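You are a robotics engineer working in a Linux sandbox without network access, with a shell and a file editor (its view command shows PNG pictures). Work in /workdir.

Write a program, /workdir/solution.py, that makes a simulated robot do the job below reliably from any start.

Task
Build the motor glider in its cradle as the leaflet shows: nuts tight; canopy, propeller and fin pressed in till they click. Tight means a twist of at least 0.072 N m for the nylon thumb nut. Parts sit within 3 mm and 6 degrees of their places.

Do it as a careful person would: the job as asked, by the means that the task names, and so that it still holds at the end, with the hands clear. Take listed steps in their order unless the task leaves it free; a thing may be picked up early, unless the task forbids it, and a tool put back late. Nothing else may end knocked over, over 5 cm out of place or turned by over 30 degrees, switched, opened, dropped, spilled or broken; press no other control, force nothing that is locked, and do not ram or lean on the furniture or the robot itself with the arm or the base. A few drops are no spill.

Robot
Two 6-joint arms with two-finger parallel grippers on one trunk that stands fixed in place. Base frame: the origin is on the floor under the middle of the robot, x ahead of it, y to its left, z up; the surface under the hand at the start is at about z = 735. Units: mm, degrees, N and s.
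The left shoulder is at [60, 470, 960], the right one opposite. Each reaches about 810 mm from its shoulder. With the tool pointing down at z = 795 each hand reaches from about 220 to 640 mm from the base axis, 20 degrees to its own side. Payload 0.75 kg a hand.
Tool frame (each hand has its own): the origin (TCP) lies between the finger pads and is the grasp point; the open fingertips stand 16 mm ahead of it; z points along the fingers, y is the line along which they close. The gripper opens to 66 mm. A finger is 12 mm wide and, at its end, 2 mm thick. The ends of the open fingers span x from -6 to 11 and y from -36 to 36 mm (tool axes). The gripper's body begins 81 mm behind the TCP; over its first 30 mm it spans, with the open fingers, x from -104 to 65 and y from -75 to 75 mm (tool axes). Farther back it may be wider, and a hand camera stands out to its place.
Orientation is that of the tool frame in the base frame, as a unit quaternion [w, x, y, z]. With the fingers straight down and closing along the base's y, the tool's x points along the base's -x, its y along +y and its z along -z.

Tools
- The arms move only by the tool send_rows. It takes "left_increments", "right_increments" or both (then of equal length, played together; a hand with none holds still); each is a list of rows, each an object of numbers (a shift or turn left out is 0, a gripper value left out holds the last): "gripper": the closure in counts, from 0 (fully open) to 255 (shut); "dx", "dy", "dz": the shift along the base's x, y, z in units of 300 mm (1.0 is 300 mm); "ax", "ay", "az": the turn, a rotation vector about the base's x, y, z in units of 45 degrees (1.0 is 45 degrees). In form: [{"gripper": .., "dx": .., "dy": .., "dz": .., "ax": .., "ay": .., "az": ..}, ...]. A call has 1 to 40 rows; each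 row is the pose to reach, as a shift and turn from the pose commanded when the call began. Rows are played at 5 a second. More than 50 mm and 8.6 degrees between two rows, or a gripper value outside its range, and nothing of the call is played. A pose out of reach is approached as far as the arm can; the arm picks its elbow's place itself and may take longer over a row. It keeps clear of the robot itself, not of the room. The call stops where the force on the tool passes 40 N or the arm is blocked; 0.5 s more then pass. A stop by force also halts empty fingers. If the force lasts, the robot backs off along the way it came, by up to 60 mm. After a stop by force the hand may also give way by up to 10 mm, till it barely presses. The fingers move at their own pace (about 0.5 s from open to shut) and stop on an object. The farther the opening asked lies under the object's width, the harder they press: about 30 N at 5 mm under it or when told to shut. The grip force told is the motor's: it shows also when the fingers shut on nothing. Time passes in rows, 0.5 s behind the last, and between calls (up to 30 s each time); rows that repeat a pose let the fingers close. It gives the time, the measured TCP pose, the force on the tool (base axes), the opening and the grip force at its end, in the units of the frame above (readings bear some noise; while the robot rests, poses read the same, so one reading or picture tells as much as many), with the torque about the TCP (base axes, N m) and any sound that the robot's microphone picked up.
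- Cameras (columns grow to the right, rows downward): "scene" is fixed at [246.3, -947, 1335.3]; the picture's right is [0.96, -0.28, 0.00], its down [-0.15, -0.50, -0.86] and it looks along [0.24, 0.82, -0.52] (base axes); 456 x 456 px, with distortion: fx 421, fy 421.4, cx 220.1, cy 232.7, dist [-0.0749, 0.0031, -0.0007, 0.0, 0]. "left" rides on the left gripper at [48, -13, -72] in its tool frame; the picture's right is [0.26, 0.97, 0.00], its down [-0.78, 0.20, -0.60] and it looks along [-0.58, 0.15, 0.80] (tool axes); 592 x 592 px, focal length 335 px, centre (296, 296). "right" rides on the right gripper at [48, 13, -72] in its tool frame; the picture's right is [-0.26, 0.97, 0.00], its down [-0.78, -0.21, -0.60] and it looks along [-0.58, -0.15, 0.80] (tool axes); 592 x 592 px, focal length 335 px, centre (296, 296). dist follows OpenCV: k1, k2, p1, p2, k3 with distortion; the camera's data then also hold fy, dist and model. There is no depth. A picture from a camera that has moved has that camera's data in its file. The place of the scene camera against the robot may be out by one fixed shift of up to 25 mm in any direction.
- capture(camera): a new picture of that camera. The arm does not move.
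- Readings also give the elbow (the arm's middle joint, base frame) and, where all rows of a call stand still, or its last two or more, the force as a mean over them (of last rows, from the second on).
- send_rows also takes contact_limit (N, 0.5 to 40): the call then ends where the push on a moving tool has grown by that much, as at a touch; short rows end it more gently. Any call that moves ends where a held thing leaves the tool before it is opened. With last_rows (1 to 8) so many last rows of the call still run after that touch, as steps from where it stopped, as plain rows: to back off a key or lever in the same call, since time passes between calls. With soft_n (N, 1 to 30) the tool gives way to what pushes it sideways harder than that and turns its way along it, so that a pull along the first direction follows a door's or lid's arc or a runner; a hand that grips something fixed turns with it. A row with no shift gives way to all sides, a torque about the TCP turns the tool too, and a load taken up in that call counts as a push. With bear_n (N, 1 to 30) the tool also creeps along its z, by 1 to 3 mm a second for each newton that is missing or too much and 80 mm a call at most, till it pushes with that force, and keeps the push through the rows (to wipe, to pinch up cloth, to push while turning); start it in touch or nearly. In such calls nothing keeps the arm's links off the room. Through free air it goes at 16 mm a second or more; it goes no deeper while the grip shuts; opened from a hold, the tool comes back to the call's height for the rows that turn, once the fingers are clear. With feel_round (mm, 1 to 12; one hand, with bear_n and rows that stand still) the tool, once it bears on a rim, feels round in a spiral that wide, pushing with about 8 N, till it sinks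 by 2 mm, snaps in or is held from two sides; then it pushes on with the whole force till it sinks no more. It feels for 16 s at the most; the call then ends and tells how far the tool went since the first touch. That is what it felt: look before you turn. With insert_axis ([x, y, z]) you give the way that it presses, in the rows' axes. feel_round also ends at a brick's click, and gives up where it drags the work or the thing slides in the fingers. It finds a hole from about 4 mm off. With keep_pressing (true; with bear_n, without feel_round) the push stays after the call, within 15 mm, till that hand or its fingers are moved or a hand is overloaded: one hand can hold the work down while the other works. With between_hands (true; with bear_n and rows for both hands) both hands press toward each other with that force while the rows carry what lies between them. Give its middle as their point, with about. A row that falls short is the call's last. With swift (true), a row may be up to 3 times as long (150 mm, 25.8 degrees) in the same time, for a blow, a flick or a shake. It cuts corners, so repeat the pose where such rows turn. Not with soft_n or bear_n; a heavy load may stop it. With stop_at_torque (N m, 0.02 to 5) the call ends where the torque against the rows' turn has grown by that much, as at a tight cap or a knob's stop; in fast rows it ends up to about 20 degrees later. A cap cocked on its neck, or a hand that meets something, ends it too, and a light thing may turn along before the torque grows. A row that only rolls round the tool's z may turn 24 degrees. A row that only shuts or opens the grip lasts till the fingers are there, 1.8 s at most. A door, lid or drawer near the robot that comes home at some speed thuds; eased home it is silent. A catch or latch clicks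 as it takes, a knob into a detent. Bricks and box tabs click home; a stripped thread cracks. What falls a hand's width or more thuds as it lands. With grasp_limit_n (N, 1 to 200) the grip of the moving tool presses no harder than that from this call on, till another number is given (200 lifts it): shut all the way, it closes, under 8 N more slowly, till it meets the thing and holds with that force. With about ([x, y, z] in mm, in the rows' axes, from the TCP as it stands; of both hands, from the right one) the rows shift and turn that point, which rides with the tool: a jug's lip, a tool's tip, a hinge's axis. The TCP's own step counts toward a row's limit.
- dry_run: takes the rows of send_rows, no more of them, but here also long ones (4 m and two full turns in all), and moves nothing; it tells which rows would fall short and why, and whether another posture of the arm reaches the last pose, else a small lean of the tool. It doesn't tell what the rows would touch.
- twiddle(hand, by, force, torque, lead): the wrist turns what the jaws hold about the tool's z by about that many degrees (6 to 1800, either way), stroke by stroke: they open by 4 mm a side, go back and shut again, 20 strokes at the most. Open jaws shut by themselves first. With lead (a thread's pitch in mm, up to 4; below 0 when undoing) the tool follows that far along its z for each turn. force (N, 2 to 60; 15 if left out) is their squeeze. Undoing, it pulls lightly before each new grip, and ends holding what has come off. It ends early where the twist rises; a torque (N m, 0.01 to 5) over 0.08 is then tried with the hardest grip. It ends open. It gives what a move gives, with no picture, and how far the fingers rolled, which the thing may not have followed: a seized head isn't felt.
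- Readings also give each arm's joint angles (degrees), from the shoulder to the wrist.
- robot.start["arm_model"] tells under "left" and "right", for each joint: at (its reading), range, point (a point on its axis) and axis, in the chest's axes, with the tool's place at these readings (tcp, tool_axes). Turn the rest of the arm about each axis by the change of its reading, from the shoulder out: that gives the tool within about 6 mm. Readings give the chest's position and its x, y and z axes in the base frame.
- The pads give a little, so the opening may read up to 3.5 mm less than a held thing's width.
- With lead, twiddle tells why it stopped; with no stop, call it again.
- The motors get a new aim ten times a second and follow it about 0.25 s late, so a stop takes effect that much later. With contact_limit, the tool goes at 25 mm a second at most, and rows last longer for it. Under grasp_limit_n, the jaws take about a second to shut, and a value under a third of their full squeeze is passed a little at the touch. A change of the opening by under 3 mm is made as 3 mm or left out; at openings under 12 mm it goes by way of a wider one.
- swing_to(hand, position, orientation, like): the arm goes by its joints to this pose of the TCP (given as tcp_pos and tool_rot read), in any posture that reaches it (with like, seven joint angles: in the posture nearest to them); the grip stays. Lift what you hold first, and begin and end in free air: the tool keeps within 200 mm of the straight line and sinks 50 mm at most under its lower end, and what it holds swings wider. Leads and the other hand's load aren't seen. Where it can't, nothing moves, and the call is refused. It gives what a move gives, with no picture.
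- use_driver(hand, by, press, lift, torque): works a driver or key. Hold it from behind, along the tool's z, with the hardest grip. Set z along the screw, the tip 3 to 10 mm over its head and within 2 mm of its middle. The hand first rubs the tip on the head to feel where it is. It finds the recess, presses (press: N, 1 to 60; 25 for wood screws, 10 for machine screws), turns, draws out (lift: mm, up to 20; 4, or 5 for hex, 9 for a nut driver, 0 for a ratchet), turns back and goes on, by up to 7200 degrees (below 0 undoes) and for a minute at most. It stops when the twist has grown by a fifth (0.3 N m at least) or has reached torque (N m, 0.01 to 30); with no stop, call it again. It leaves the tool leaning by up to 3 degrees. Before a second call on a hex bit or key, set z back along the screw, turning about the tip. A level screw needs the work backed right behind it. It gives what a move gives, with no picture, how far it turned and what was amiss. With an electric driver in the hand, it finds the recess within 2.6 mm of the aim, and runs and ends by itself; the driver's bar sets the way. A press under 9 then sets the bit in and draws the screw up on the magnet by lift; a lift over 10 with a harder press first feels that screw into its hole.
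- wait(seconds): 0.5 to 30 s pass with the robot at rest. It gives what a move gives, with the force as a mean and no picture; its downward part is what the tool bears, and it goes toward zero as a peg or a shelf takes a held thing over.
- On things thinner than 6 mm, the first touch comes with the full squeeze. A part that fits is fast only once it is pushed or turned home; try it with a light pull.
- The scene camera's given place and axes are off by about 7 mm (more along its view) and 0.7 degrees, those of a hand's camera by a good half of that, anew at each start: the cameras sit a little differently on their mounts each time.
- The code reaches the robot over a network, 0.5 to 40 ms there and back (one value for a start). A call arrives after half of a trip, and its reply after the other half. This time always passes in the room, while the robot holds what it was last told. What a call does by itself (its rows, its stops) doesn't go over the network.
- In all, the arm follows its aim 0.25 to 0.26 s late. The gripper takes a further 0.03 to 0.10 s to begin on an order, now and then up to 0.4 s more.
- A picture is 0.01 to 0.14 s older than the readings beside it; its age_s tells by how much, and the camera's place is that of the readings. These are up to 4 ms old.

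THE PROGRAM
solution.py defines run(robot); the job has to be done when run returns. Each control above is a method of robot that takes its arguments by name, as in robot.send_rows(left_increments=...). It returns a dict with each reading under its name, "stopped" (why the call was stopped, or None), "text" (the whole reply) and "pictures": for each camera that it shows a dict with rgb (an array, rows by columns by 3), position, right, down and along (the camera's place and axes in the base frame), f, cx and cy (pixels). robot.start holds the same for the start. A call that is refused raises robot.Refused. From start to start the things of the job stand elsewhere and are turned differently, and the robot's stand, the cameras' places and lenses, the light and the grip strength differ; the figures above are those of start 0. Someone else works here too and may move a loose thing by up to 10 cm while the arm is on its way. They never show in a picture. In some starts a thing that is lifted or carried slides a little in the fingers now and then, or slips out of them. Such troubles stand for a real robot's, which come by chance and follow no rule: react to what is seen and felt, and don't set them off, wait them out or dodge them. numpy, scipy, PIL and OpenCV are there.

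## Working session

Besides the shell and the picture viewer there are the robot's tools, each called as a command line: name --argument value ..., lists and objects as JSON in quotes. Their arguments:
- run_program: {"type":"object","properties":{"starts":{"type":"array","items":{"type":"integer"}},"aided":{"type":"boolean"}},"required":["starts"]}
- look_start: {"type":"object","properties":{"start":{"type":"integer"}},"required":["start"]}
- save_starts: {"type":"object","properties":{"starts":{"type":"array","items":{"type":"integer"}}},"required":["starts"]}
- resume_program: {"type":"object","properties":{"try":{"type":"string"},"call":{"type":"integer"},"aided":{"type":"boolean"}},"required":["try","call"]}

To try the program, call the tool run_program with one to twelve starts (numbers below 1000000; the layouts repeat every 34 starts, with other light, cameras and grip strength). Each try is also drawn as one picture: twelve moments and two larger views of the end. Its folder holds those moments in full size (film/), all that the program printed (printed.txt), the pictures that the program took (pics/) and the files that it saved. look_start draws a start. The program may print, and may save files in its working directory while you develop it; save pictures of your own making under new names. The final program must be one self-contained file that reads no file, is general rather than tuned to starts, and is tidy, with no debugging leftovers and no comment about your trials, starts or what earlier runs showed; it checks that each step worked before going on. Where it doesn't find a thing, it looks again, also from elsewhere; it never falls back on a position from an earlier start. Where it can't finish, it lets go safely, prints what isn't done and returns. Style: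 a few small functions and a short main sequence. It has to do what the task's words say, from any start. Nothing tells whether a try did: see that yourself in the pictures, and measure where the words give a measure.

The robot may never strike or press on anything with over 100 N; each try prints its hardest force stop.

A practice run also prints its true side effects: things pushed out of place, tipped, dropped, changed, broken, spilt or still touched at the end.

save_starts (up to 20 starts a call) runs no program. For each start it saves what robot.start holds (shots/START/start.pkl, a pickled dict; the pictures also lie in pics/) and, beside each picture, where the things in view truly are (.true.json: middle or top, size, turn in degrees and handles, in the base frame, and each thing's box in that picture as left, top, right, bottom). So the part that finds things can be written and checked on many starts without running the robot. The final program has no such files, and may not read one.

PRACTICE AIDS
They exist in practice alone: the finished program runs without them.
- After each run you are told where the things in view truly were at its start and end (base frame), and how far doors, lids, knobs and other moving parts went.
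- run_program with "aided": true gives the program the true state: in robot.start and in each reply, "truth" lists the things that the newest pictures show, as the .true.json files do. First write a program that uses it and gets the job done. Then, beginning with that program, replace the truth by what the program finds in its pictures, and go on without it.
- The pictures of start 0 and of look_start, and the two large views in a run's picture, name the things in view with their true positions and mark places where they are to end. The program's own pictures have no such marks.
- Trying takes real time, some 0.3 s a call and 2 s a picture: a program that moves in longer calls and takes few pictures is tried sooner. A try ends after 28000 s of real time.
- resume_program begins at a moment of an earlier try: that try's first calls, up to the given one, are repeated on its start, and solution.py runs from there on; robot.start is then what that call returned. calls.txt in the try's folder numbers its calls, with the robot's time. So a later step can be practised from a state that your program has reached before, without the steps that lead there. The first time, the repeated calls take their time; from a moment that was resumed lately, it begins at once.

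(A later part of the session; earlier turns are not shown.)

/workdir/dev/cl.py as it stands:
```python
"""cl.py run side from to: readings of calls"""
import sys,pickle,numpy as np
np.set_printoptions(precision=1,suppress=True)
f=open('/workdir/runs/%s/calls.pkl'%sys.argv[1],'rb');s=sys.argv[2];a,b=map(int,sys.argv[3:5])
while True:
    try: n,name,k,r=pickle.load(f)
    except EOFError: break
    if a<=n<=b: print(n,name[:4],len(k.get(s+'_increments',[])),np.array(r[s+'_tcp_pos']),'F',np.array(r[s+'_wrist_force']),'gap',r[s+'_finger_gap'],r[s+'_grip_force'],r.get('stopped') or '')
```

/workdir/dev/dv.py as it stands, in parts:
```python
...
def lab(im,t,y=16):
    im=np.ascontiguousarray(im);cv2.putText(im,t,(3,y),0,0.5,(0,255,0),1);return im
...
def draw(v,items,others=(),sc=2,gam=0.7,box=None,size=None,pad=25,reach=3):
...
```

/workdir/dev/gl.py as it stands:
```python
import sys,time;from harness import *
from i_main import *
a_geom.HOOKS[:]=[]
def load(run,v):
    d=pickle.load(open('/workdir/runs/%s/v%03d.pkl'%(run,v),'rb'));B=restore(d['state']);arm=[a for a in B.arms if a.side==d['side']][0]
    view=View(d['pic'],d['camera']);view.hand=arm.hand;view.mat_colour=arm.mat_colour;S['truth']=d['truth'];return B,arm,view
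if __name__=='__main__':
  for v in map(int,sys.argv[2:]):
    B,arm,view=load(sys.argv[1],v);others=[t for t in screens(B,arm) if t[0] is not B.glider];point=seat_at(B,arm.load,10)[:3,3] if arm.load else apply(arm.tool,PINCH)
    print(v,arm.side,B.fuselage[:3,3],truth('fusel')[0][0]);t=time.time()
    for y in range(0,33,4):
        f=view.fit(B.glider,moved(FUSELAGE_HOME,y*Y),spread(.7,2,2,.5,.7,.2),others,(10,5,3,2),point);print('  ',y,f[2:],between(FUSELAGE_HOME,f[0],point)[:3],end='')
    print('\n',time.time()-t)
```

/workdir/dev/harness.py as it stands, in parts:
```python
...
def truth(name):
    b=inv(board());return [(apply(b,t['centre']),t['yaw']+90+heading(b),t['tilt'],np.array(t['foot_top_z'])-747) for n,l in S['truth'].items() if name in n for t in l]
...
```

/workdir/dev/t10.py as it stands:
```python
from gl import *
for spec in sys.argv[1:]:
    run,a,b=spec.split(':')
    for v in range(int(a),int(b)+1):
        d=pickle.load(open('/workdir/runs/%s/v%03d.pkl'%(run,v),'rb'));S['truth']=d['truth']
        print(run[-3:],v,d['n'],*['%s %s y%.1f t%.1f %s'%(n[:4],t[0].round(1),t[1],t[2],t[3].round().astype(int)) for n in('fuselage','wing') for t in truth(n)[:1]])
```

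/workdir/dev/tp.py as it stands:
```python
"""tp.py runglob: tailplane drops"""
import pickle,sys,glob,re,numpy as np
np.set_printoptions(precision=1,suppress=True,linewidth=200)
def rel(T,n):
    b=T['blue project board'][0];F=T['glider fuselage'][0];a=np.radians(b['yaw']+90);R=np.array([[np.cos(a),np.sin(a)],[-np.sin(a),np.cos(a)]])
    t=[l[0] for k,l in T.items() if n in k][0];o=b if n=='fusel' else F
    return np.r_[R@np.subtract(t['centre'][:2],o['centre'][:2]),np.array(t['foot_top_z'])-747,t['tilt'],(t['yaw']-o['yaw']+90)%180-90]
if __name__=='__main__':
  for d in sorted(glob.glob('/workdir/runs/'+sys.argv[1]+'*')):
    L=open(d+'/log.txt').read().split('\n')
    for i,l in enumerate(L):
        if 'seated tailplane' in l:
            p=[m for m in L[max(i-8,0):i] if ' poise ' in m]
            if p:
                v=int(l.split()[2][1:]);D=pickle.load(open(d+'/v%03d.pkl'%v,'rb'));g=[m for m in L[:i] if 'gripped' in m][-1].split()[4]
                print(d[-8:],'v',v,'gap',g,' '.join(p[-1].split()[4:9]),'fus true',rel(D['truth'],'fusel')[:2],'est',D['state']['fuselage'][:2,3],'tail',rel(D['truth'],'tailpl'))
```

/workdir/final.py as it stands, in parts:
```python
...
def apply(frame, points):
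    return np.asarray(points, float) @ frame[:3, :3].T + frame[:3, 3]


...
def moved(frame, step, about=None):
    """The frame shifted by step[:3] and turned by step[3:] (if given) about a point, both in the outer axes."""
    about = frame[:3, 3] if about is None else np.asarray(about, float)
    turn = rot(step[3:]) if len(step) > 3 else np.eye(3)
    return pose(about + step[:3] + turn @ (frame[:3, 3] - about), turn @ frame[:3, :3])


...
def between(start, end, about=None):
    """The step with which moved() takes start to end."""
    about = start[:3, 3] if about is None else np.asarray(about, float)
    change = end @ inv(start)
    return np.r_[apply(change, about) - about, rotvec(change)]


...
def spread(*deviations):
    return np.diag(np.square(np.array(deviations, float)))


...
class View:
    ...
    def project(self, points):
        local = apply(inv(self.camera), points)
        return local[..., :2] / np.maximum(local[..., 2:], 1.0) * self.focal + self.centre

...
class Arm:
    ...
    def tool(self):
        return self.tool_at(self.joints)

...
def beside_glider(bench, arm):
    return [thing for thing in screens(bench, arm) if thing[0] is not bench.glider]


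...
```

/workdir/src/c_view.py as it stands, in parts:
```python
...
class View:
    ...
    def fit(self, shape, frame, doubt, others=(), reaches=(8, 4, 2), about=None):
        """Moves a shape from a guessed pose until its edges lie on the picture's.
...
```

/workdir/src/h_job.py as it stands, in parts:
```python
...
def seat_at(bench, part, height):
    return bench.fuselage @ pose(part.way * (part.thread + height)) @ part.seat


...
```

```bash
cd /workdir; cat src/c_view.py
```

```text
from b_model import *  #DEV


# ---------------------------------------------------------------- pictures

FAR = 1e4


def quality(fit):
    """The share of a fitted outline that lies on edges of the picture."""
    return fit[2] / (fit[3] + 10)


class Patch:
    """A patch of a picture, to be matched with silhouettes; what is hidden doesn't count against them."""

    def __init__(self, hull, hidden):
        margin = int(np.ptp(hull, axis=0).max() / 2) + 8
        self.corner, (width, height) = hull.min(0).astype(int) - margin, np.ptp(hull, axis=0).astype(int) + 2 * margin
        self.mask = np.zeros((height, width), 'u1')
        self.mask = self.drawn(hull)
        outside = np.pad(hidden, margin, constant_values=True)[self.corner[1] + margin:, self.corner[0] + margin:]
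        self.open = ~outside[:height, :width] | self.mask
        self.centre = self.centre_of(self.mask)

    def drawn(self, pixels):
        hull = cv2.convexHull(np.clip((pixels - self.corner) * 8, -1e5, 1e5).round().astype('i4'))
        return cv2.fillConvexPoly(np.zeros(self.mask.shape, 'u1'), hull, 1, shift=3) > 0

    def centre_of(self, mask):
        moments = cv2.moments(mask.view('u1'))
        return self.corner + np.array([moments['m10'], moments['m01']]) / max(moments['m00'], 1)

    def match(self, pixels):
        """How well the hull of some pixels covers the patch, the share of it that is in sight, and how far it lies off."""
        whole = self.drawn(pixels)
        seen = whole & self.open
        return np.sum(seen & self.mask) / np.sum(seen | self.mask), seen.sum() / max(whole.sum(), 1), self.centre_of(seen) - self.centre


class View:
    """A picture with the pose of its camera and the things that may hide others in it."""

    def __init__(self, picture, camera):
        self.rgb = cv2.GaussianBlur(picture['rgb'].astype('f4'), (0, 0), 0.7)
        self.focal, self.centre = picture['f'], np.array([picture['cx'], picture['cy']]) - 0.5
        self.size = self.rgb.shape[0]
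        self.camera, self.hand, self.mat_colour, self.backdrop, self.evidence = camera, None, None, None, {}

    @staticmethod
    def planned(camera):
        """A blank view, to work out what a hand's camera would see."""
        return View(dict(rgb=np.zeros((592, 1, 3)), f=335, cx=296, cy=296), camera)

    def project(self, points):
        local = apply(inv(self.camera), points)
        return local[..., :2] / np.maximum(local[..., 2:], 1.0) * self.focal + self.centre

    def rays(self, pixels):
        return unit(np.c_[(pixels - self.centre) / self.focal, np.ones(len(pixels))]) @ self.camera[:3, :3].T

    def on_level(self, pixels, height):
        rays = self.rays(np.atleast_2d(pixels))
        return self.camera[:3, 3] + rays * ((height - self.camera[2, 3]) / np.minimum(rays[:, 2:], -1e-3))

    def inside(self, pixels, margin):
        return np.all((pixels > margin) & (pixels < self.size - 1 - margin), -1)

    def colours(self, pixels):
        return cv2.remap(self.rgb, pixels.astype('f4'), None, cv2.INTER_LINEAR, borderMode=cv2.BORDER_REPLICATE)

    def depths(self, pixels, shape, frame):
        """For each solid of the shape, how far away it is behind each pixel."""
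        eye, rays = apply(inv(frame), self.camera[:3, 3]), self.rays(pixels) @ frame[:3, :3]
        return np.array([solid.hit(eye, rays) for solid in shape.solids])

    def across(self, points, tangents):
        """Pixels of edge points, and the unit steps in the picture that lead outward across the edge."""
        pixels = self.project(points)
        along = unit(self.project(points + 0.1 * tangents) - pixels)
        return pixels, np.c_[-along[:, 1], along[:, 0]]

    def samples(self, shape, frame, others, spacing=4.0):
        """Points on the shape's edges that are in plain sight, in its own frame, with their tangents and tints."""
        eye, found = apply(inv(frame), self.camera[:3, 3]), [np.zeros((0, 11))]
        for index, item in enumerate(shape.solids + shape.marks):
            for a, b in item.outline(eye) if item.tint is not None else ():
                count = int(min(norm(np.subtract(*self.project(apply(frame, (a, b))))) / spacing + 0.6, 150))
                shares = (np.arange(count)[:, None] + 0.5) / max(count, 1)
                found.append(np.c_[a + shares * (b - a), np.tile(np.r_[unit(b - a), item.tint, index, norm(b - a)], (count, 1))])
        found = np.vstack(found)
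        found = found[self.inside(self.project(apply(frame, found[:, :3])), 4) & (apply(inv(self.camera) @ frame, found[:, :3])[:, 2] > 5)]
        pixels, outward = self.across(apply(frame, found[:, :3]), found[:, 3:6] @ frame[:3, :3].T)
        away, owner = norm(found[:, :3] - eye, axis=1), found[:, 9].astype(int)
        keep = self.depths(pixels, shape, frame).min(0) > away - 1.5
        beyond = self.depths(pixels + 2 * outward, shape, frame)
        for index, solid in enumerate(shape.solids):
            alike = [i for i, other in enumerate(shape.solids) if other.tint == solid.tint or other.tint is None]
            keep &= (owner != index) | np.isinf(beyond[alike].min(0))
        for (other, place), side in itertools.product(others, (-3, 3)):
            keep &= self.depths(pixels + side * outward, other, place).min(0) > away - 0.5
        return found[keep, :3], found[keep, 3:6], found[keep, 6:9]

    def edges(self, pixels, outward, tints, reach):
        """Along each outward step, where the best edge of the right tint lies (nan where there is none)."""
        steps, along = np.arange(-reach - 3, reach + 3.1, 0.5), outward[:, ::-1] * (1, -1)
        lines = pixels[:, None] + steps[:, None] * outward[:, None]
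        colours = sum(self.colours(lines + side * along[:, None]) for side in (-1.2, 0, 1.2)) / 3
        logs = np.log(colours + 12)
        contrast = np.einsum('ijk,ik->ij', logs[:, 2:-10] - logs[:, 10:-2], tints)
        slope = norm(colours[:, 6:-4] - colours[:, 4:-6], axis=2)
        before, here, after = slope[:, :-2], slope[:, 1:-1], slope[:, 2:]
        offsets = steps[6:-6]
        score = np.where((here >= before) & (here > after) & (here > 4) & (contrast > 0.1), np.minimum(contrast, 0.7), 0)
        score *= np.exp(-(offsets / reach) ** 2)
        rows, best = np.arange(len(pixels)), score.argmax(1)
        before, here, after = before[rows, best], here[rows, best], after[rows, best]
        exact = offsets[best] + 0.25 * (after - before) / np.maximum(2 * here - before - after, 1e-6)
        return np.where(score[rows, best] > 0, exact, np.nan)

    def contrasts(self, shape, frame, shifts):
        """How well the shape's outline stands out with the shape shifted along its own axes by each of these."""
        points, tangents, tints = self.samples(shape, frame, ())
        if len(points) < 6:
            return np.zeros(len(shifts))
        _, outward = self.across(apply(frame, points), tangents @ frame[:3, :3].T)
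        pixels = self.project(apply(frame, points + shifts[:, None]))
        inner, outer = [np.log(self.colours(pixels + side * outward) + 12) for side in (-4, 4)]
        return np.clip(np.sum((inner - outer) * tints, 2), 0, 0.5).mean(1)

    def fit(self, shape, frame, doubt, others=(), reaches=(8, 4, 2), about=None):
        """Moves a shape from a guessed pose until its edges lie on the picture's.

        doubt is the guess's covariance for a step about the given point. Returns the pose, its covariance, the number
        of edge points that agree and the number that should be in sight.
        """
        about, guess = frame[:3, 3] if about is None else about, frame
        prior = weight = inv(doubt)
        agree = np.zeros(0, bool)
        for reach in reaches:
            points, tangents, tints = self.samples(shape, frame, others)
            if len(points) < 6:
                return guess, doubt, 0, len(points)
            pixels, outward = self.across(apply(frame, points), tangents @ frame[:3, :3].T)
            offsets = self.edges(pixels, outward, tints, reach)
            seen = np.isfinite(offsets)
            targets = pixels + outward * np.nan_to_num(offsets)[:, None]
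            for scale in np.maximum(reach * np.array([1, 0.5, 0.35, 0.25]), 0.6):
                world, done = apply(frame, points), between(guess, frame, about)
                pixels, local = self.project(world), apply(inv(self.camera), world)
                miss = np.sum((pixels - targets) * outward, 1)
                pull = np.c_[outward, -np.sum(outward * local[:, :2], 1) / local[:, 2]] * self.focal / local[:, 2:] @ self.camera[:3, :3].T
                slopes = np.c_[pull, np.radians(np.cross(world - about - done[:3], pull))]
                trust = seen / (1 + (miss / scale) ** 2) ** 2 / max(reach / 2, 1) ** 2
                weight = slopes.T @ (slopes * trust[:, None]) + prior
                frame = moved(frame, -np.linalg.solve(weight, slopes.T @ (trust * miss) + prior @ done), about + done[:3])
            agree = seen & (np.abs(miss) < 1.2)
        return frame, inv(weight), int(agree.sum()), len(agree)

    def seek(self, shape, frames, shifts):
        """Of some poses, each shifted by each of some steps, the one at which the shape's outline stands out best."""
        scores = np.array([self.contrasts(shape, frame, shifts @ frame[:3, :3]) for frame in frames])
        best, shift = np.unravel_index(scores.argmax(), scores.shape)
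        return moved(frames[best], shifts[shift])

    def slide(self, shape, frame, others, shifts):
        """For each of some shifts along a shape's y, how many points of its crosswise edges lie on edges of the picture."""
        samples = np.hstack(self.samples(shape, frame, others))
        points, tangents, tints = np.hsplit(samples[np.abs(samples[:, 4]) < 0.7], 3)
        if len(points) == 0:
            return np.zeros(len(shifts))
        offsets = [self.edges(*self.across(apply(frame, points + shift * Y), tangents @ frame[:3, :3].T), tints, 2) for shift in shifts]
        return np.sum(np.abs(offsets) < 1.5, 1)

    def distances(self, things):
        """How far away the nearest of these things is at each pixel, with a margin round them."""
        coarse = np.argwhere(np.ones((self.size // 4,) * 2))[:, ::-1] * 4 + 1.5
        nearest = np.min([self.depths(coarse, *thing).min(0) for thing in things], 0).reshape(self.size // 4, -1)
        return cv2.erode(np.kron(np.minimum(nearest, FAR), np.ones((4, 4))), np.ones((5, 5), 'u1'))

    def cover(self, things):
        return self.distances(things) < FAR

    def tones(self):
        """The logarithms of the colours, less those of the board's mat."""
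        return np.log(self.rgb + 8) - self.mat_colour

    def splat(self, points):
        """The pixels that lie within 5 mm of some points."""
        mask, depths = np.zeros(self.rgb.shape[:2], 'u1'), apply(inv(self.camera), points)[:, 2]
        for pixel, depth in zip(self.project(points[depths > 30]).astype(int).tolist(), depths[depths > 30]):
            cv2.circle(mask, pixel, int(5 * self.focal / depth) + 2, 1, -1)
        return mask > 0

    def lookup(self, image, points):
        """An image's values where the view shows some points, and 0 where the backdrop hides them."""
        columns, rows = np.moveaxis(np.clip(self.project(points) + 0.5, 0, self.size - 1).astype(int), -1, 0)
        return image[rows, columns] * (norm(points - self.camera[:3, 3], axis=-1) < self.backdrop[rows, columns] + 7)

    def patches(self, shade, blocked, bridge):
        """Outlines of compact patches in a map, bridging gaps that wide, each cut out at the level where its border is sharpest."""
        shade, found, kept = cv2.morphologyEx(np.where(blocked, 0, shade), cv2.MORPH_CLOSE, cv2.getStructuringElement(2, (bridge, bridge))), [], []
        slope = np.hypot(*np.gradient(shade)) * (cv2.dilate(blocked.astype('u1'), np.ones((3, 3), 'u1')) == 0)
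        for level in np.arange(0.2, 2.2, 0.1):
            for border in cv2.findContours((shade > level).astype('u1'), cv2.RETR_LIST, cv2.CHAIN_APPROX_NONE)[0]:
                hull = cv2.convexHull(border)[:, 0].astype('f4')
                if -cv2.contourArea(border, True) > max(40, 0.6 * cv2.contourArea(hull)):
                    found.append((slope[border[:, 0, 1], border[:, 0, 0]].mean(), hull))
        for sharpness, hull in sorted(found, key=lambda entry: -entry[0]):
            if sharpness > 0.03 and all(cv2.intersectConvexConvex(hull, other)[0] < 0.6 * max(map(cv2.contourArea, (hull, other))) for other in kept):
                kept.append(hull)
        return kept

    def board_mask(self):
        red, green, blue = np.moveaxis(cv2.GaussianBlur(self.rgb, (0, 0), 1.0) + 2, 2, 0)
        return (blue > 1.25 * red) & (blue < 3.4 * red) & (green > 1.1 * red) & (blue > 1.08 * green) & (blue < 1.85 * green) & (blue > 40)

    def grid_lines(self):
        """Pixels on the middle of the board's thin pale lines, and the lines' directions there."""
        mask = cv2.erode(self.board_mask().astype('u1'), np.ones((9, 9), 'u1')) > 0
        if mask.sum() < 500:
            return np.zeros((0, 2)), np.zeros((0, 2))
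        smooth = cv2.GaussianBlur(np.log(self.rgb[..., 0] + self.rgb[..., 1] + 10), (0, 0), 1.2)
        dx, dy = cv2.Sobel(smooth, -1, 1, 0) / 8, cv2.Sobel(smooth, -1, 0, 1) / 8
        xx, xy, yy = [cv2.GaussianBlur(cv2.Sobel(a, -1, i, 1 - i) / 8, (0, 0), 0.6) for a, i in ((dx, 1), (dx, 0), (dy, 0))]
        strength = np.hypot((xx - yy) / 2, xy)
        crest = np.maximum(strength - (xx + yy) / 2, 0) * mask
        cos2, sin2, total = [cv2.GaussianBlur(a * crest, (0, 0), 3) for a in ((yy - xx) / 2, -xy, strength)]
        nx, ny = np.cos(np.arctan2(sin2, cos2) / 2), np.sin(np.arctan2(sin2, cos2) / 2)
        bend = xx * nx * nx + 2 * xy * nx * ny + yy * ny * ny
        shift = -(dx * nx + dy * ny) / np.minimum(bend, -1e-6)
        on = mask & (bend < -3.5 * np.median(np.abs(bend[mask]))) & (np.abs(shift) < 0.55) & (np.hypot(cos2, sin2) > 0.7 * total)
        _, labels, boxes, _ = cv2.connectedComponentsWithStats(cv2.dilate(on.astype('u1'), np.ones((3, 3), 'u1')))
        on &= (np.hypot(boxes[:, 2], boxes[:, 3]) > 14)[labels]
        return np.argwhere(on)[:, ::-1] + shift[on][:, None] * np.c_[nx[on], ny[on]], np.c_[-ny[on], nx[on]]

    def find_board(self, landmarks, doubt, hand):
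        """Corrects a camera pose that is far off by the outlines of the board and the big things on it.

        Returns the pose's covariance, or None where they don't fit.
        """
        sparse = np.argwhere(np.ones((self.size // 10,) * 2))[:, ::-1] * 10
        sparse = sparse[(self.rays(sparse)[:, 2] < -0.4) & (self.rgb[sparse[:, 1], sparse[:, 0]].max(1) > 60)]
        votes, spots = np.where(self.board_mask()[sparse[:, 1], sparse[:, 0]], 1, -0.5), self.on_level(sparse, 0)
        shifts, eye, tries = np.arange(-250, 251, 5), self.camera[:3, 3], []
        odds = np.add.outer(shifts ** 2 / doubt[0, 0], shifts ** 2 / doubt[1, 1])
        for turn in range(-12, 13, 2):
            turned_spots = (spots - eye) @ rot(turn * Z).T + eye
            on_x, on_y = [1.0 * (np.abs(turned_spots[:, i] + shifts[:, None]) < BOARD_HALF[i]) for i in (0, 1)]
            scores = on_x * votes @ on_y.T - odds - turn ** 2 / doubt[5, 5]
            i, j = np.unravel_index(scores.argmax(), scores.shape)
            tries.append((scores[i, j], np.array([shifts[i], shifts[j], 0, 0, 0, turn])))
        shifted = moved(self.camera, max(tries, key=lambda entry: entry[0])[1])
        tilted = [moved(shifted, (0, 0, 0, *tilt, 0), shifted[:3, 3] * (1, 1, 0)) for tilt in ((0, 0), (3, 3), (3, -3), (-3, 3), (-3, -3))]
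        fits = [self.fit(landmarks, self.camera @ inv(camera), doubt, [hand], (32, 20, 12, 6, 3, 2), eye) for camera in [self.camera] + tilted]
        frame, sure, agree, expected = max(fits, key=lambda fit: fit[2])
        self.camera = inv(frame) @ self.camera
        return 4 * sure + spread(1, 1, 1, 0.2, 0.2, 0.2) if agree > max(100, 0.6 * expected) else None

    def fit_grid(self, doubt):
        """Refines the camera's pose from the grid; returns the weight of that measurement, or None if there is none."""
        pixels, directions = self.grid_lines()
        steep = self.rays(pixels)[:, 2] < -0.3
        pixels, directions, guess = pixels[steep], directions[steep], self.camera
        if len(pixels) < 100:
            return None
        planes = unit(np.cross(self.rays(pixels), self.rays(pixels + directions)))
        axes = (np.abs(planes[:, 1]) < np.abs(planes[:, 0])).astype(int)
        straight = np.abs(planes[np.arange(len(axes)), axes]) < 0.12
        pixels, along = pixels[straight], np.eye(3)[axes[straight]]
        for scale in (8, 5, 3, 2, 1, 1, 0.6, 0.6):
            rays, spots = self.rays(pixels), self.on_level(pixels, 0)
            for i, lines in enumerate(GRID):
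                spots[:, i] = np.where(along[:, i], spots[:, i], lines[np.abs(spots[:, i, None] - lines).argmin(1)])
            planes = np.cross(spots - self.camera[:3, 3], along)
            gain = self.focal / norm((planes @ self.camera[:3, :3])[:, :2], axis=1) / (rays @ self.camera[:3, 2])
            miss = gain * np.sum(planes * rays, 1)
            slopes = gain[:, None] * np.c_[np.cross(rays, along), np.radians(np.cross(rays, planes))]
            weighted = slopes.T / (1 + (miss / scale) ** 2) ** 2 / 4
            self.camera = moved(self.camera, -np.linalg.solve(weighted @ slopes + inv(doubt) / 4, weighted @ miss + inv(doubt) / 4 @ between(guess, self.camera)))
        agree = np.abs(miss) < 1.2
        return weighted @ slopes + inv(doubt) / 4 if agree.sum() > 80 and agree.mean() > 0.6 else None
```

```bash
cd /workdir/dev; python t10.py 054_start284:8:20; W=170 ./lg 054_start287 40 | grep -v look; python sv.py 054_start287 s490 14 15 16 17 18 20; python tp.py 054
```

```text
284 8 24 fuse [15. -4. 68.] y0.0 t0.0 [ 36 100] wing [-115.    0.   22.] y90.0 t0.0 [12 32]
284 9 34 fuse [18.8 -4.  69. ] y-0.0 t12.0 [ 33 106] wing [-113.1    0.9   22. ] y90.0 t0.0 [12 32]
284 10 36 fuse [18.8 -4.  69. ] y-0.0 t12.0 [ 33 106] wing [-113.1    0.9   22. ] y90.0 t0.0 [12 32]
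284 11 38 fuse [18.8 -4.  69. ] y-0.0 t12.0 [ 33 106] wing [-113.1    0.9   22. ] y90.0 t0.0 [12 32]
284 12 41 fuse [18.8 -4.  69. ] y-0.0 t12.0 [ 33 106] wing [-113.1    0.9   22. ] y90.0 t0.0 [12 32]
284 13 46 fuse [18.8 -4.  69. ] y-0.0 t12.0 [ 33 105] wing [-113.1    0.9   22. ] y90.0 t0.0 [12 32]
284 14 50 fuse [18.8 -4.  69. ] y-0.0 t12.0 [ 33 105] wing [-113.1    0.9   22. ] y90.0 t0.0 [12 32]
284 15 53 fuse [18.8 -4.  69. ] y-0.0 t12.0 [ 33 105] wing [-113.1    0.9   22. ] y90.0 t0.0 [12 32]
284 16 55 fuse [18.8 -4.  69. ] y-0.0 t12.0 [ 33 105] wing [-113.1    0.9   22. ] y90.0 t0.0 [12 32]
284 17 64 fuse [15.2  4.2 68. ] y-0.0 t0.0 [ 36 100] wing [-113.1    0.9   22. ] y90.0 t0.0 [12 32]
284 18 66 fuse [15.2  4.2 68. ] y-0.0 t0.0 [ 36 100] wing [-113.1    0.9   22. ] y90.0 t0.0 [12 32]
284 19 76 fuse [14.9 -2.8 68. ] y-1.0 t0.0 [ 36 100] wing [-113.1    0.9   22. ] y90.0 t0.0 [12 32]
284 20 79 fuse [14.9 -2.8 68. ] y-1.0 t0.0 [ 36 100] wing [-113.1    0.9   22. ] y90.0 t0.0 [12 32]
62 v19 hunt tailplane -0.38 0.12 0 False [ 15.6 -174.7 68.2] [0. 0. 1.]
62 v19 hunt tailplane -0.29 0.12 0 False [ 15.6 -174.7 68.2] [0. 0.1 1. ]
62 v19 hunt tailplane -0.24 0.14 0 False [ 15.6 -174.7 68.2] [-0. 0. 1.]
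62 v19 hunt tailplane -0.25 0.09 0 False [ 15.6 -174.7 68.2] [0. 0.1 1. ]
62 v19 hunt tailplane -0.17 0.14 0 False [ 15.6 -174.7 68.2] [-0. 0. 1.]
64 v20 measure tailplane [(0, 167), (1, 169)] [ 8.4 -9.9 -0. -0.2 -15.9 -2.2]
64 v20 hint tailplane 0.78 [ -24. -162.8 2.5] [-0. -0. 1.] False
64 v20 hint servo 1.54 [-139.2 -270.9 12.8] [-0. -0. 1.] True
64 v20 hint servo 1.50 [ -22.7 -409.1 12.8] [0. 0. 1.] True
64 v20 hint servo 0.76 [-136.6 -272.3 11. ] [-0. -1. -0.] False
64 v20 spotted servo 1.54 [-139.2 -270.9 12.8] [-0. -0. 1.]
64 v20 hint servo 1.50 [ -22.7 -409.1 12.8] [0. 0. 1.] True
64 v20 spotted servo 1.50 [ -22.7 -409.1 12.8] [0. 0. 1.]
64 v20 hunt tailplane 0.93 0.85 2 True [ -12.8 -178.3 53. ] [-0.6 0. -0.8]
64 v20 hunt tailplane 0.93 0.85 2 True [ -12.8 -178.3 53. ] [-0.6 0. -0.8]
64 v20 hunt tailplane 0.92 0.85 2 True [ -12.8 -178.3 53. ] [-0.6 0. -0.8]
64 v20 hunt tailplane 0.93 0.85 2 True [ -12.8 -178.3 53. ] [-0.6 0. -0.8]
64 v20 hunt tailplane 0.90 0.89 2 True [ -12.7 -178.3 53. ] [0.6 0. 0.8]
64 v20 hunt tailplane 0.89 0.89 2 True [ -12.7 -178.3 53. ] [0.6 0. 0.8]
64 v20 hunt tailplane -0.26 0.10 0 False [ 15.6 -174.7 66.6] [0. 0. 1.]
64 v20 hunt tailplane -0.33 0.10 0 False [ 15.6 -174.7 68.6] [0. 0. 1.]
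64 v20 hunt tailplane -0.39 0.09 0 False [ 15.6 -174.7 70.6] [0. 0. 1.]
64 v20 hunt tailplane -0.31 0.09 0 False [ 15.6 -174.7 68.2] [ 0. -0.1 1. ]
64 v20 hunt tailplane -0.38 0.12 0 False [ 15.6 -174.7 68.2] [0. 0. 1.]
64 v20 hunt tailplane -0.31 0.11 0 False [ 15.6 -174.7 68.2] [ 0. -0.1 1. ]
64 v20 hunt tailplane -0.35 0.10 0 False [ 15.6 -174.7 68.2] [0. 0. 1.]
64 v20 hunt tailplane -0.31 0.09 0 False [ 15.6 -174.7 68.2] [0. 0.1 1. ]
64 v20 hunt tailplane -0.28 0.11 0 False [ 15.6 -174.7 68.2] [-0. 0. 1.]
64 v20 hunt tailplane -0.30 0.06 0 False [ 15.6 -174.7 68.2] [0. 0.1 1. ]
64 v20 hunt tailplane -0.23 0.11 0 False [ 15.6 -174.7 68.2] [-0. 0. 1.]
64 v20 hunted tailplane 1.37 [ -12.8 -177.7 52.4] [0.6 0. 0.8]
64 v20 PLAN tailplane right 5 True 41.40 5.18 [ 15.6 -175.3 68.1]
66 v21 measure tailplane [(256, 285)] [-0.1 0. 0.3 -0.1 -0.1 -0.1]
67 v21 rehearsed [-1.9 1.9 5.5 0.2 -0.5 0.3]
68 v21 rehearsed [-1. -0.1 -0.4 0. 0. 0.1]
69 v22 measure tailplane [(292, 332)] [ 0. -0. -0.1 -0. 0. -0. ]
70 v22 arrived [-1. -2. -0.1 -0.3 0.1 -0.2] [-1.1 0.1 1.7]
71 v22 arrived [ 1.4 0.1 5.7 0.5 -0.6 -0.7] [-11.6 -4.3 14. ]
71 v22 TROUBLE install the hand does not get there
71 v22 RESULT tailplane False 1 [ -28. -172.1 0. 113. 39. -14. ]
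start284 v 22 gap 50.70 4.87 [0.2 0.1 0. ] fus true [14.9 -2.8] est [12.5  0.5] tail [  -2.  -172.1   64.    69.     0.     1. ]
start285 v 16 gap 47.80 6.88 [ 0.1 -0.3 0. fus true [13.9 -4.5] est [15.5 -0. ] tail [  -0.  -172.1   64.    69.     0.     0. ]
start286 v 16 gap 47.60 5.54 [-0.3 -0.3 0. ] fus true [14.9 -3.5] est [15.3  0. ] tail [  -0.  -172.1   64.    69.     0.     0. ]
start287 v 16 gap 48.10 5.93 [-0.2 -0.4 0. ] fus true [14.9 -2.5] est [14.5 -0.7] tail [ -27.1 -175.2    0.   106.    36.     1. ]
start287 v 17 gap 48.10 5.93 [-0.2 -0.4 0. ] fus true [14.9 -2.5] est [15.8  0.4] tail [ -27.1 -175.2    0.   106.    36.     1. ]
start288 v 26 gap 48.00 4.96 [ 0.6 -0.6 0. fus true [13.9 -4.5] est [13.7 -0.7] tail [   2.  -172.2   64.    69.     0.     0. ]
start289 v 26 gap 48.30 7.14 [-0.4 -0.2 0. ] fus true [15.9 -3.6] est [15.7 -0.2] tail [  -0.  -172.1   64.    69.     0.     0. ]
start290 v 17 gap 47.10 4.20 [-0.1 -0.5 0. ] fus true [14.9 -4.3] est [15.4 -0.2] tail [  -0. -172.   64.   69.    0.    0.]
start291 v 19 gap 47.90 5.44 [ 0. -0.5 0. fus true [15.9 -3.6] est [15.5  0.2] tail [  -0.  -172.1   64.    69.     0.     0. ]
start292 v 13 gap 47.60 5.88 [-0.1 -0. 0. ] fus true [14. -4.] est [14.5 -0.1] tail [  -1. -172.   64.   69.    0.    0.]
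start293 v 16 gap 48.60 4.61 [0.2 0.4 0. ] fus true [15.9 -4.6] est [15.4 -0.8] tail [  -0.  -172.1   64.    69.     0.     0. ]
start294 v 26 gap 49.90 5.59 [ 0.1 -0.1 0. fus true [15.1 -3.5] est [15.6 -0.9] tail [   0.  -172.1   64.    69.     0.     0. ]
start295 v 13 gap 50.10 6.17 [ 0.2 -0.4 0. fus true [16. -3.] est [14.6 -0. ] tail [   0. -172.   64.   69.    0.    0.]
```

View /workdir/pics/m.png

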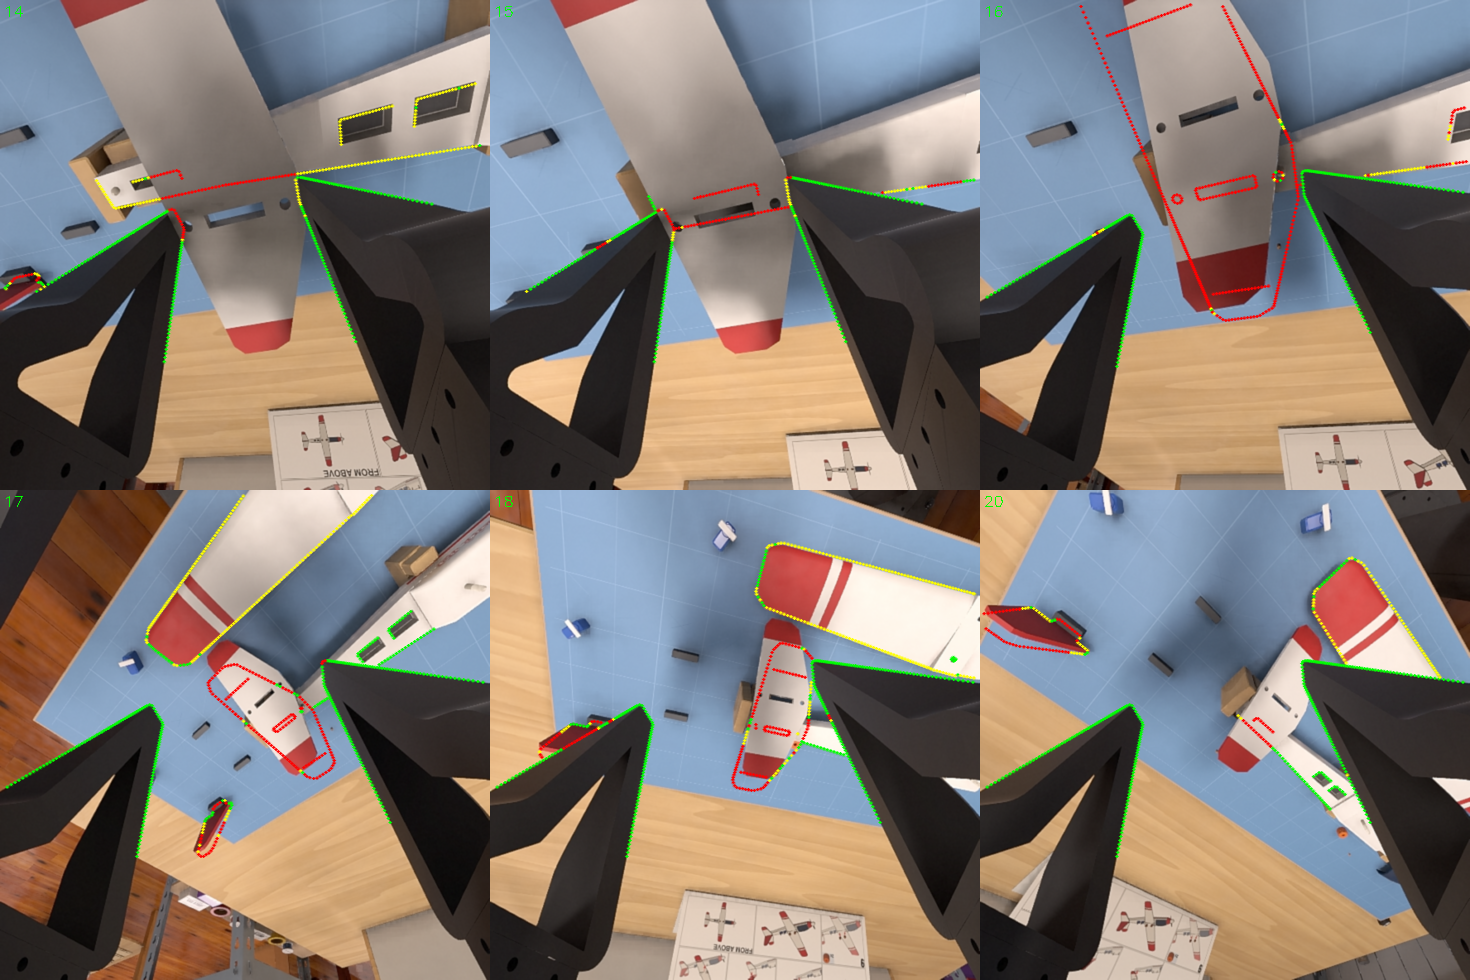

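```bash
cd /workdir/dev; cat > t20.py <<'EOF'
from gl import *
from dv import draw,lab
import cv2
ims=[]
for run,v in [a.split(':') for a in sys.argv[1:]]:
    B,arm,view=load(run,int(v));others=beside_glider(B,arm);point=seat_at(B,arm.load,4)[:3,3]
    f=view.fit(B.glider,moved(FUSELAGE_HOME,B.fuselage[1,3]*Y),spread(.7,.6,.3,.07,.7,.2),others,(10,5,3,2),point);print(run,v,f[2:],between(FUSELAGE_HOME,f[0],point))
    c=view.project(apply(f[0],(0,-120,64)));x0,y0=np.clip(c-120,0,592-240).astype(int)
    ims.append(np.vstack([lab(draw(view,it,box=(x0,y0,240,240),size=490,gam=.8),run[-3:]) for it in ([],[(FUSELAGE,f[0])])]))
cv2.imwrite('/workdir/pics/m.png',np.hstack(ims))
EOF
python t20.py 054_start287:15 054_start294:15 054_start286:15
```

```text
054_start287 15 (18, 31) [-0.96 -0.63 -0.1  -0.01  0.2   0.08]
054_start294 15 (13, 35) [ 0.29 -0.2   0.03  0.   -0.07 -0.04]
054_start286 15 (22, 22) [ 0.12  0.01  0.01  0.   -0.04 -0.03]
```

View /workdir/pics/m.png

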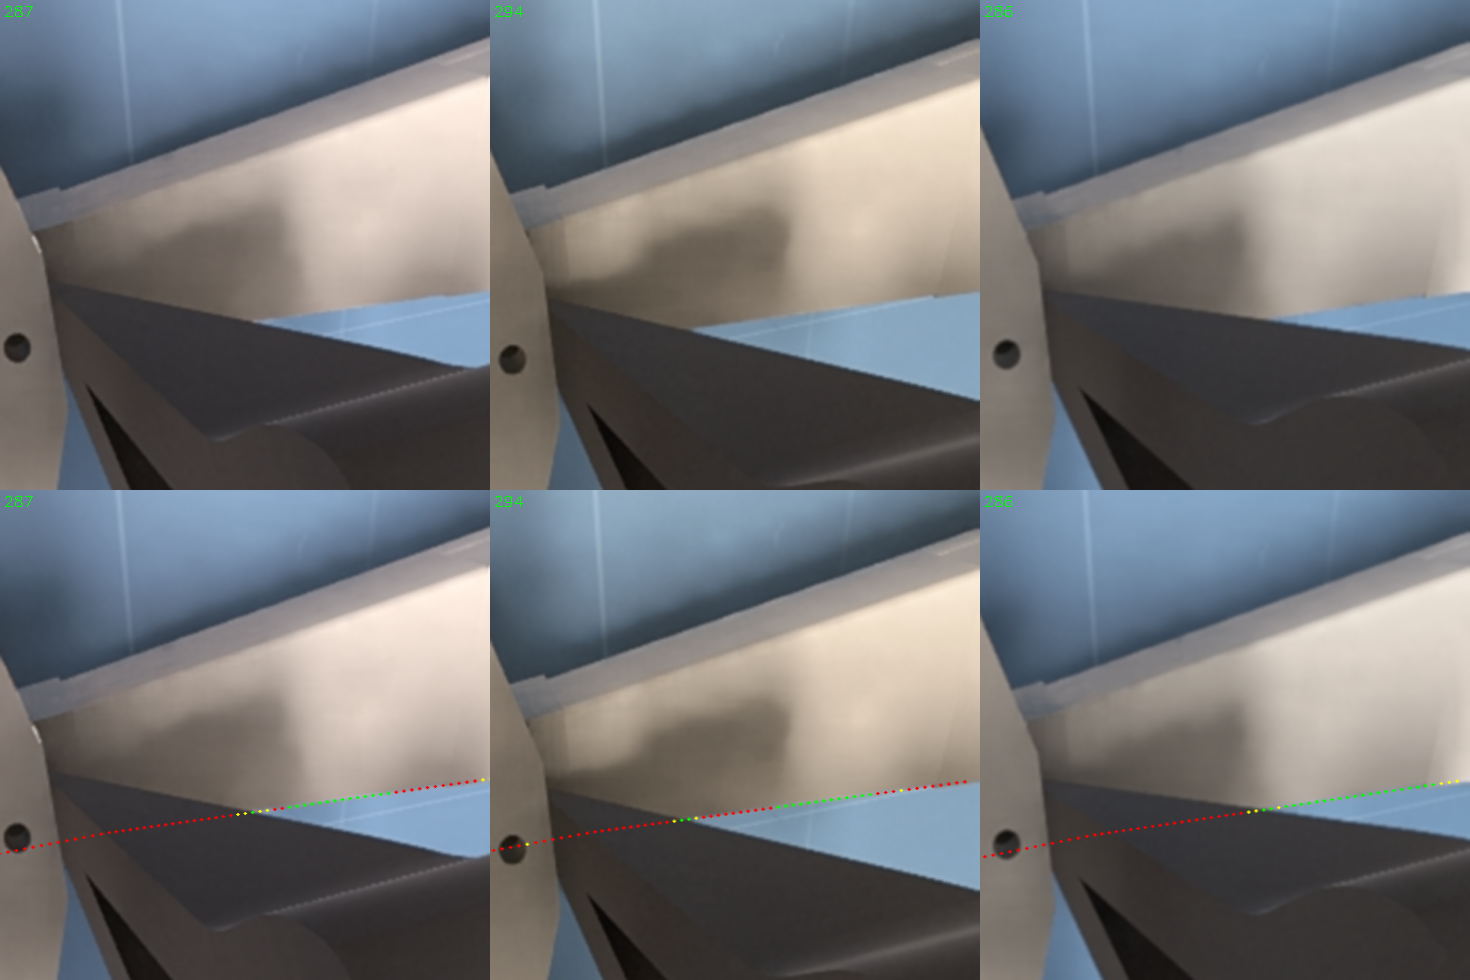

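```bash
cd /workdir/dev; python t10.py 054_start287:12:18; grep -v look ../runs/054_start287/log.txt | sed -n '/PLAN/,/TROUBLE/p' | cut -c1-150 | head -40; grep look ../runs/054_start287/log.txt | sed -n 11,20p; python cl.py 054_start287 right 50 56; python - <<'EOF'
from gl import *
from tp import rel
for v in (14,15,16):
    B,arm,view=load('054_start287',v);print(v,rel(S['truth'],'tailpl'),truth('fusel'),truth('tailpl'),None if arm.load is None else (arm.tool@arm.hold)[:3,3])
EOF
```

```text
287 12 40 fuse [13.9 -3.5 68. ] y0.0 t0.0 [ 36 100] wing [-114.1   -0.    22. ] y90.0 t0.0 [12 32]
287 13 44 fuse [13.9 -3.5 68. ] y0.0 t0.0 [ 36 100] wing [-114.1   -0.    22. ] y90.0 t0.0 [12 32]
287 14 48 fuse [13.9 -3.5 68. ] y0.0 t0.0 [ 36 100] wing [-114.1   -0.    22. ] y90.0 t0.0 [12 32]
287 15 51 fuse [13.9 -3.5 68. ] y0.0 t0.0 [ 36 100] wing [-114.1   -0.    22. ] y90.0 t0.0 [12 32]
287 16 56 fuse [14.9 -2.5 68. ] y1.0 t0.0 [ 36 100] wing [-114.1   -0.    22. ] y90.0 t0.0 [12 32]
287 17 58 fuse [14.9 -2.5 68. ] y1.0 t0.0 [ 36 100] wing [-114.1   -0.    22. ] y90.0 t0.0 [12 32]
287 18 60 fuse [14.9 -2.5 68. ] y1.0 t0.0 [ 36 100] wing [-114.1   -0.    22. ] y90.0 t0.0 [12 32]
35 68s v10 PLAN tailplane right 6 True 0.00 0.00 [ 15. -176. 68.]
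37 71s v11 measure tailplane [(294, 294)] [ 1.4 0.4 -0.1 -0.5 0.1 0. ]
38 75s v11 rehearsed [ 1.2 4.3 4.2 0.1 -0.6 -0.3]
39 78s v11 rehearsed [-0.3 -1. 0.5 -0. -0. 0. ]
40 78s v12 measure tailplane [(332, 332)] [ 0. -0.1 -0. 0. -0. -0. ]
41 82s v12 arrived [-1. -0.5 -0.6 -0. 0.3 -0.2] [-1.6 -0.4 0.8]
43 85s v12 gripped 48.10 7.10 59.30 [-1.2 -1.4 -1.1] [-0.8 -0.5 1.6]
44 85s v13 load tailplane [(330, 350)] [ 0.3 -0.6 0.9 -1.4 -0.4 -0.1]
44 85s v13 lift [0. 0. 0.] 27
48 93s v14 load tailplane [(235, 337), (241, 337)] [ 0.6 0.1 -0.6 0. -0.4 -0. ]
48 93s v14 glider [(123, 124)] [-0.8 -0.7 -0.1 0. -0.4 0. ]
48 93s v14 offset 42.27 [ 3.8 45.1 0. ] [-0.3 -0.8 0. ]
49 96s v14 rehearsed [ 0.6 2.2 4.2 0.4 -0.5 -0.5]
50 100s v14 rehearsed [-1. 0.4 -0.2 -0.1 -0.1 0.3]
51 100s v15 load tailplane [(313, 337)] [-0.1 -0. -0.1 -0.4 0.1 0. ]
51 100s v15 glider [(18, 31)] [-1. -0.6 -0.1 -0. 0.2 0.1]
51 100s v15 offset 11.12 [-0.8 0.6 0. ] [ 0.3 -0. 0.1]
51 100s v15 CHECKPOINT over6 51
52 103s v15 poise 5.93 [-0.2 -0.4 0. ] [-1.2 0.8 1.6]
56 109s v16 glider [(42, 42)] [ 0.3 0.4 0.2 0. -0.2 -0.1]
56 109s v16 seated tailplane (13, 331) (27, 330) [-0.1 0.3 -0. 0.1 0. -1.6]
58 111s v17 glider [(51, 51)] [ 0.6 0.7 0.1 0. -0.2 0. ]
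58 111s v17 seated tailplane (4, 138) (28, 152) [ -1.4 -1.5 4.6 -2.5 -3.3 -10.5]
60 114s v18 glider [(13, 13)] [ 0.6 0.7 0.1 0. -0.2 -0. ]
60 114s v18 seated tailplane (25, 143) (47, 150) [-3.3 -2.7 5.6 0.8 4.6 7.6]
60 114s v18 TROUBLE install the tailplane is not seen in its seat
64 124s v20 PLAN tailplane right 5 True 41.40 5.18 [ 15.6 -175.3 68.1]
66 135s v21 measure tailplane [(256, 285)] [-0.1 0. 0.3 -0.1 -0.1 -0.1]
67 138s v21 rehearsed [-1.9 1.9 5.5 0.2 -0.5 0.3]
68 142s v21 rehearsed [-1. -0.1 -0.4 0. 0. 0.1]
69 142s v22 measure tailplane [(292, 332)] [ 0. -0. -0.1 -0. 0. -0. ]
70 146s v22 arrived [-1. -2. -0.1 -0.3 0.1 -0.2] [-1.1 0.1 1.7]
71 151s v22 arrived [ 1.4 0.1 5.7 0.5 -0.6 -0.7] [-11.6 -4.3 14. ]
71 151s v22 TROUBLE install the hand does not get there
35 68s v9 look r new [-11. 5.2 -0.1 -0. -0.1 -2.4] res [-0. 0. -0. -0. -0. -0.]
37 71s v10 look r new [ 0.4 0. -0.1 -0.1 0.1 -0.1] res [ 0. 0. 0. -0. 0. -0.]
40 78s v11 look r new [ 0.2 -0.4 0.6 0.1 0.2 0. ] res [ 0.1 -0. 0.2 0. 0. -0. ]
44 85s v12 look r new [-0.2 -0. 0. 0. -0. 0. ] res [-0. -0. 0. 0. -0. 0.]
48 93s v13 look r new [-0.2 -0.6 -0.4 0. -0. 0.1] res [-0. -0. -0. 0. -0. 0.]
51 100s v14 look r new [ 0.1 0.2 0.1 0. -0.1 -0.1] res [-0. 0. -0. -0. -0. -0.]
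56 109s v15 look r new [-0.1 -0.2 -0. -0. 0. 0. ] res [ 0. -0. 0. 0. 0. 0.]
58 111s v16 look r new [-0.4 0.5 -0.2 -0.1 -0. -0. ] res [-0.1 0.1 -0.1 -0. -0. -0. ]
60 114s v17 look r new [ 0.4 0.5 0.3 -0.1 0. 0. ] res [ 0.1 0.1 0. -0. 0. -0. ]
62 117s v18 look r new [ 0.1 0.2 0. -0.1 0.1 0. ] res [ 0.1 0.1 0. -0. 0. -0. ]
50 send 13 [ 446.1 -192.7  837. ] F [-1.4 -0.3  0.7] gap 47.3 4.8 
52 send 11 [ 446.8 -193.7  831.8] F [-1.2  0.8  1.6] gap 45.8 4.9 
53 send 12 [ 447.5 -195.3  829.9] F [-0.3  1.1  0.3] gap 61.5 0.0 
54 send 1 [ 447.1 -195.1  829.8] F [-0.1 -0.9  0. ] gap 66.1 0.1 
55 send 6 [ 445.9 -196.4  857.3] F [-0.6 -0.8 -0.7] gap 66.1 0.0 
14 [   4.6 -127.2  105.   114.     2.     0. ] [(array([13.9, -3.5, 68. ]), np.float64(0.0), 0, array([ 36., 100.]))] [(array([  18.4, -130.7,  109. ]), np.float64(0.0), 2, array([105., 114.]))] [  18.7 -131.7  105.6]
15 [   0.  -171.1   75.    81.     1.     0. ] [(array([13.9, -3.5, 68. ]), np.float64(0.0), 0, array([ 36., 100.]))] [(array([  13.9, -174.6,   78. ]), np.float64(0.0), 1, array([75., 81.]))] [  13.3 -176.    75. ]
16 [ -27.1 -175.2    0.   106.    36.     1. ] [(array([14.9, -2.5, 68. ]), np.float64(1.0), 0, array([ 36., 100.]))] [(array([ -12.2, -177.7,   53. ]), np.float64(2.0), 36, array([  0., 106.]))] None
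```

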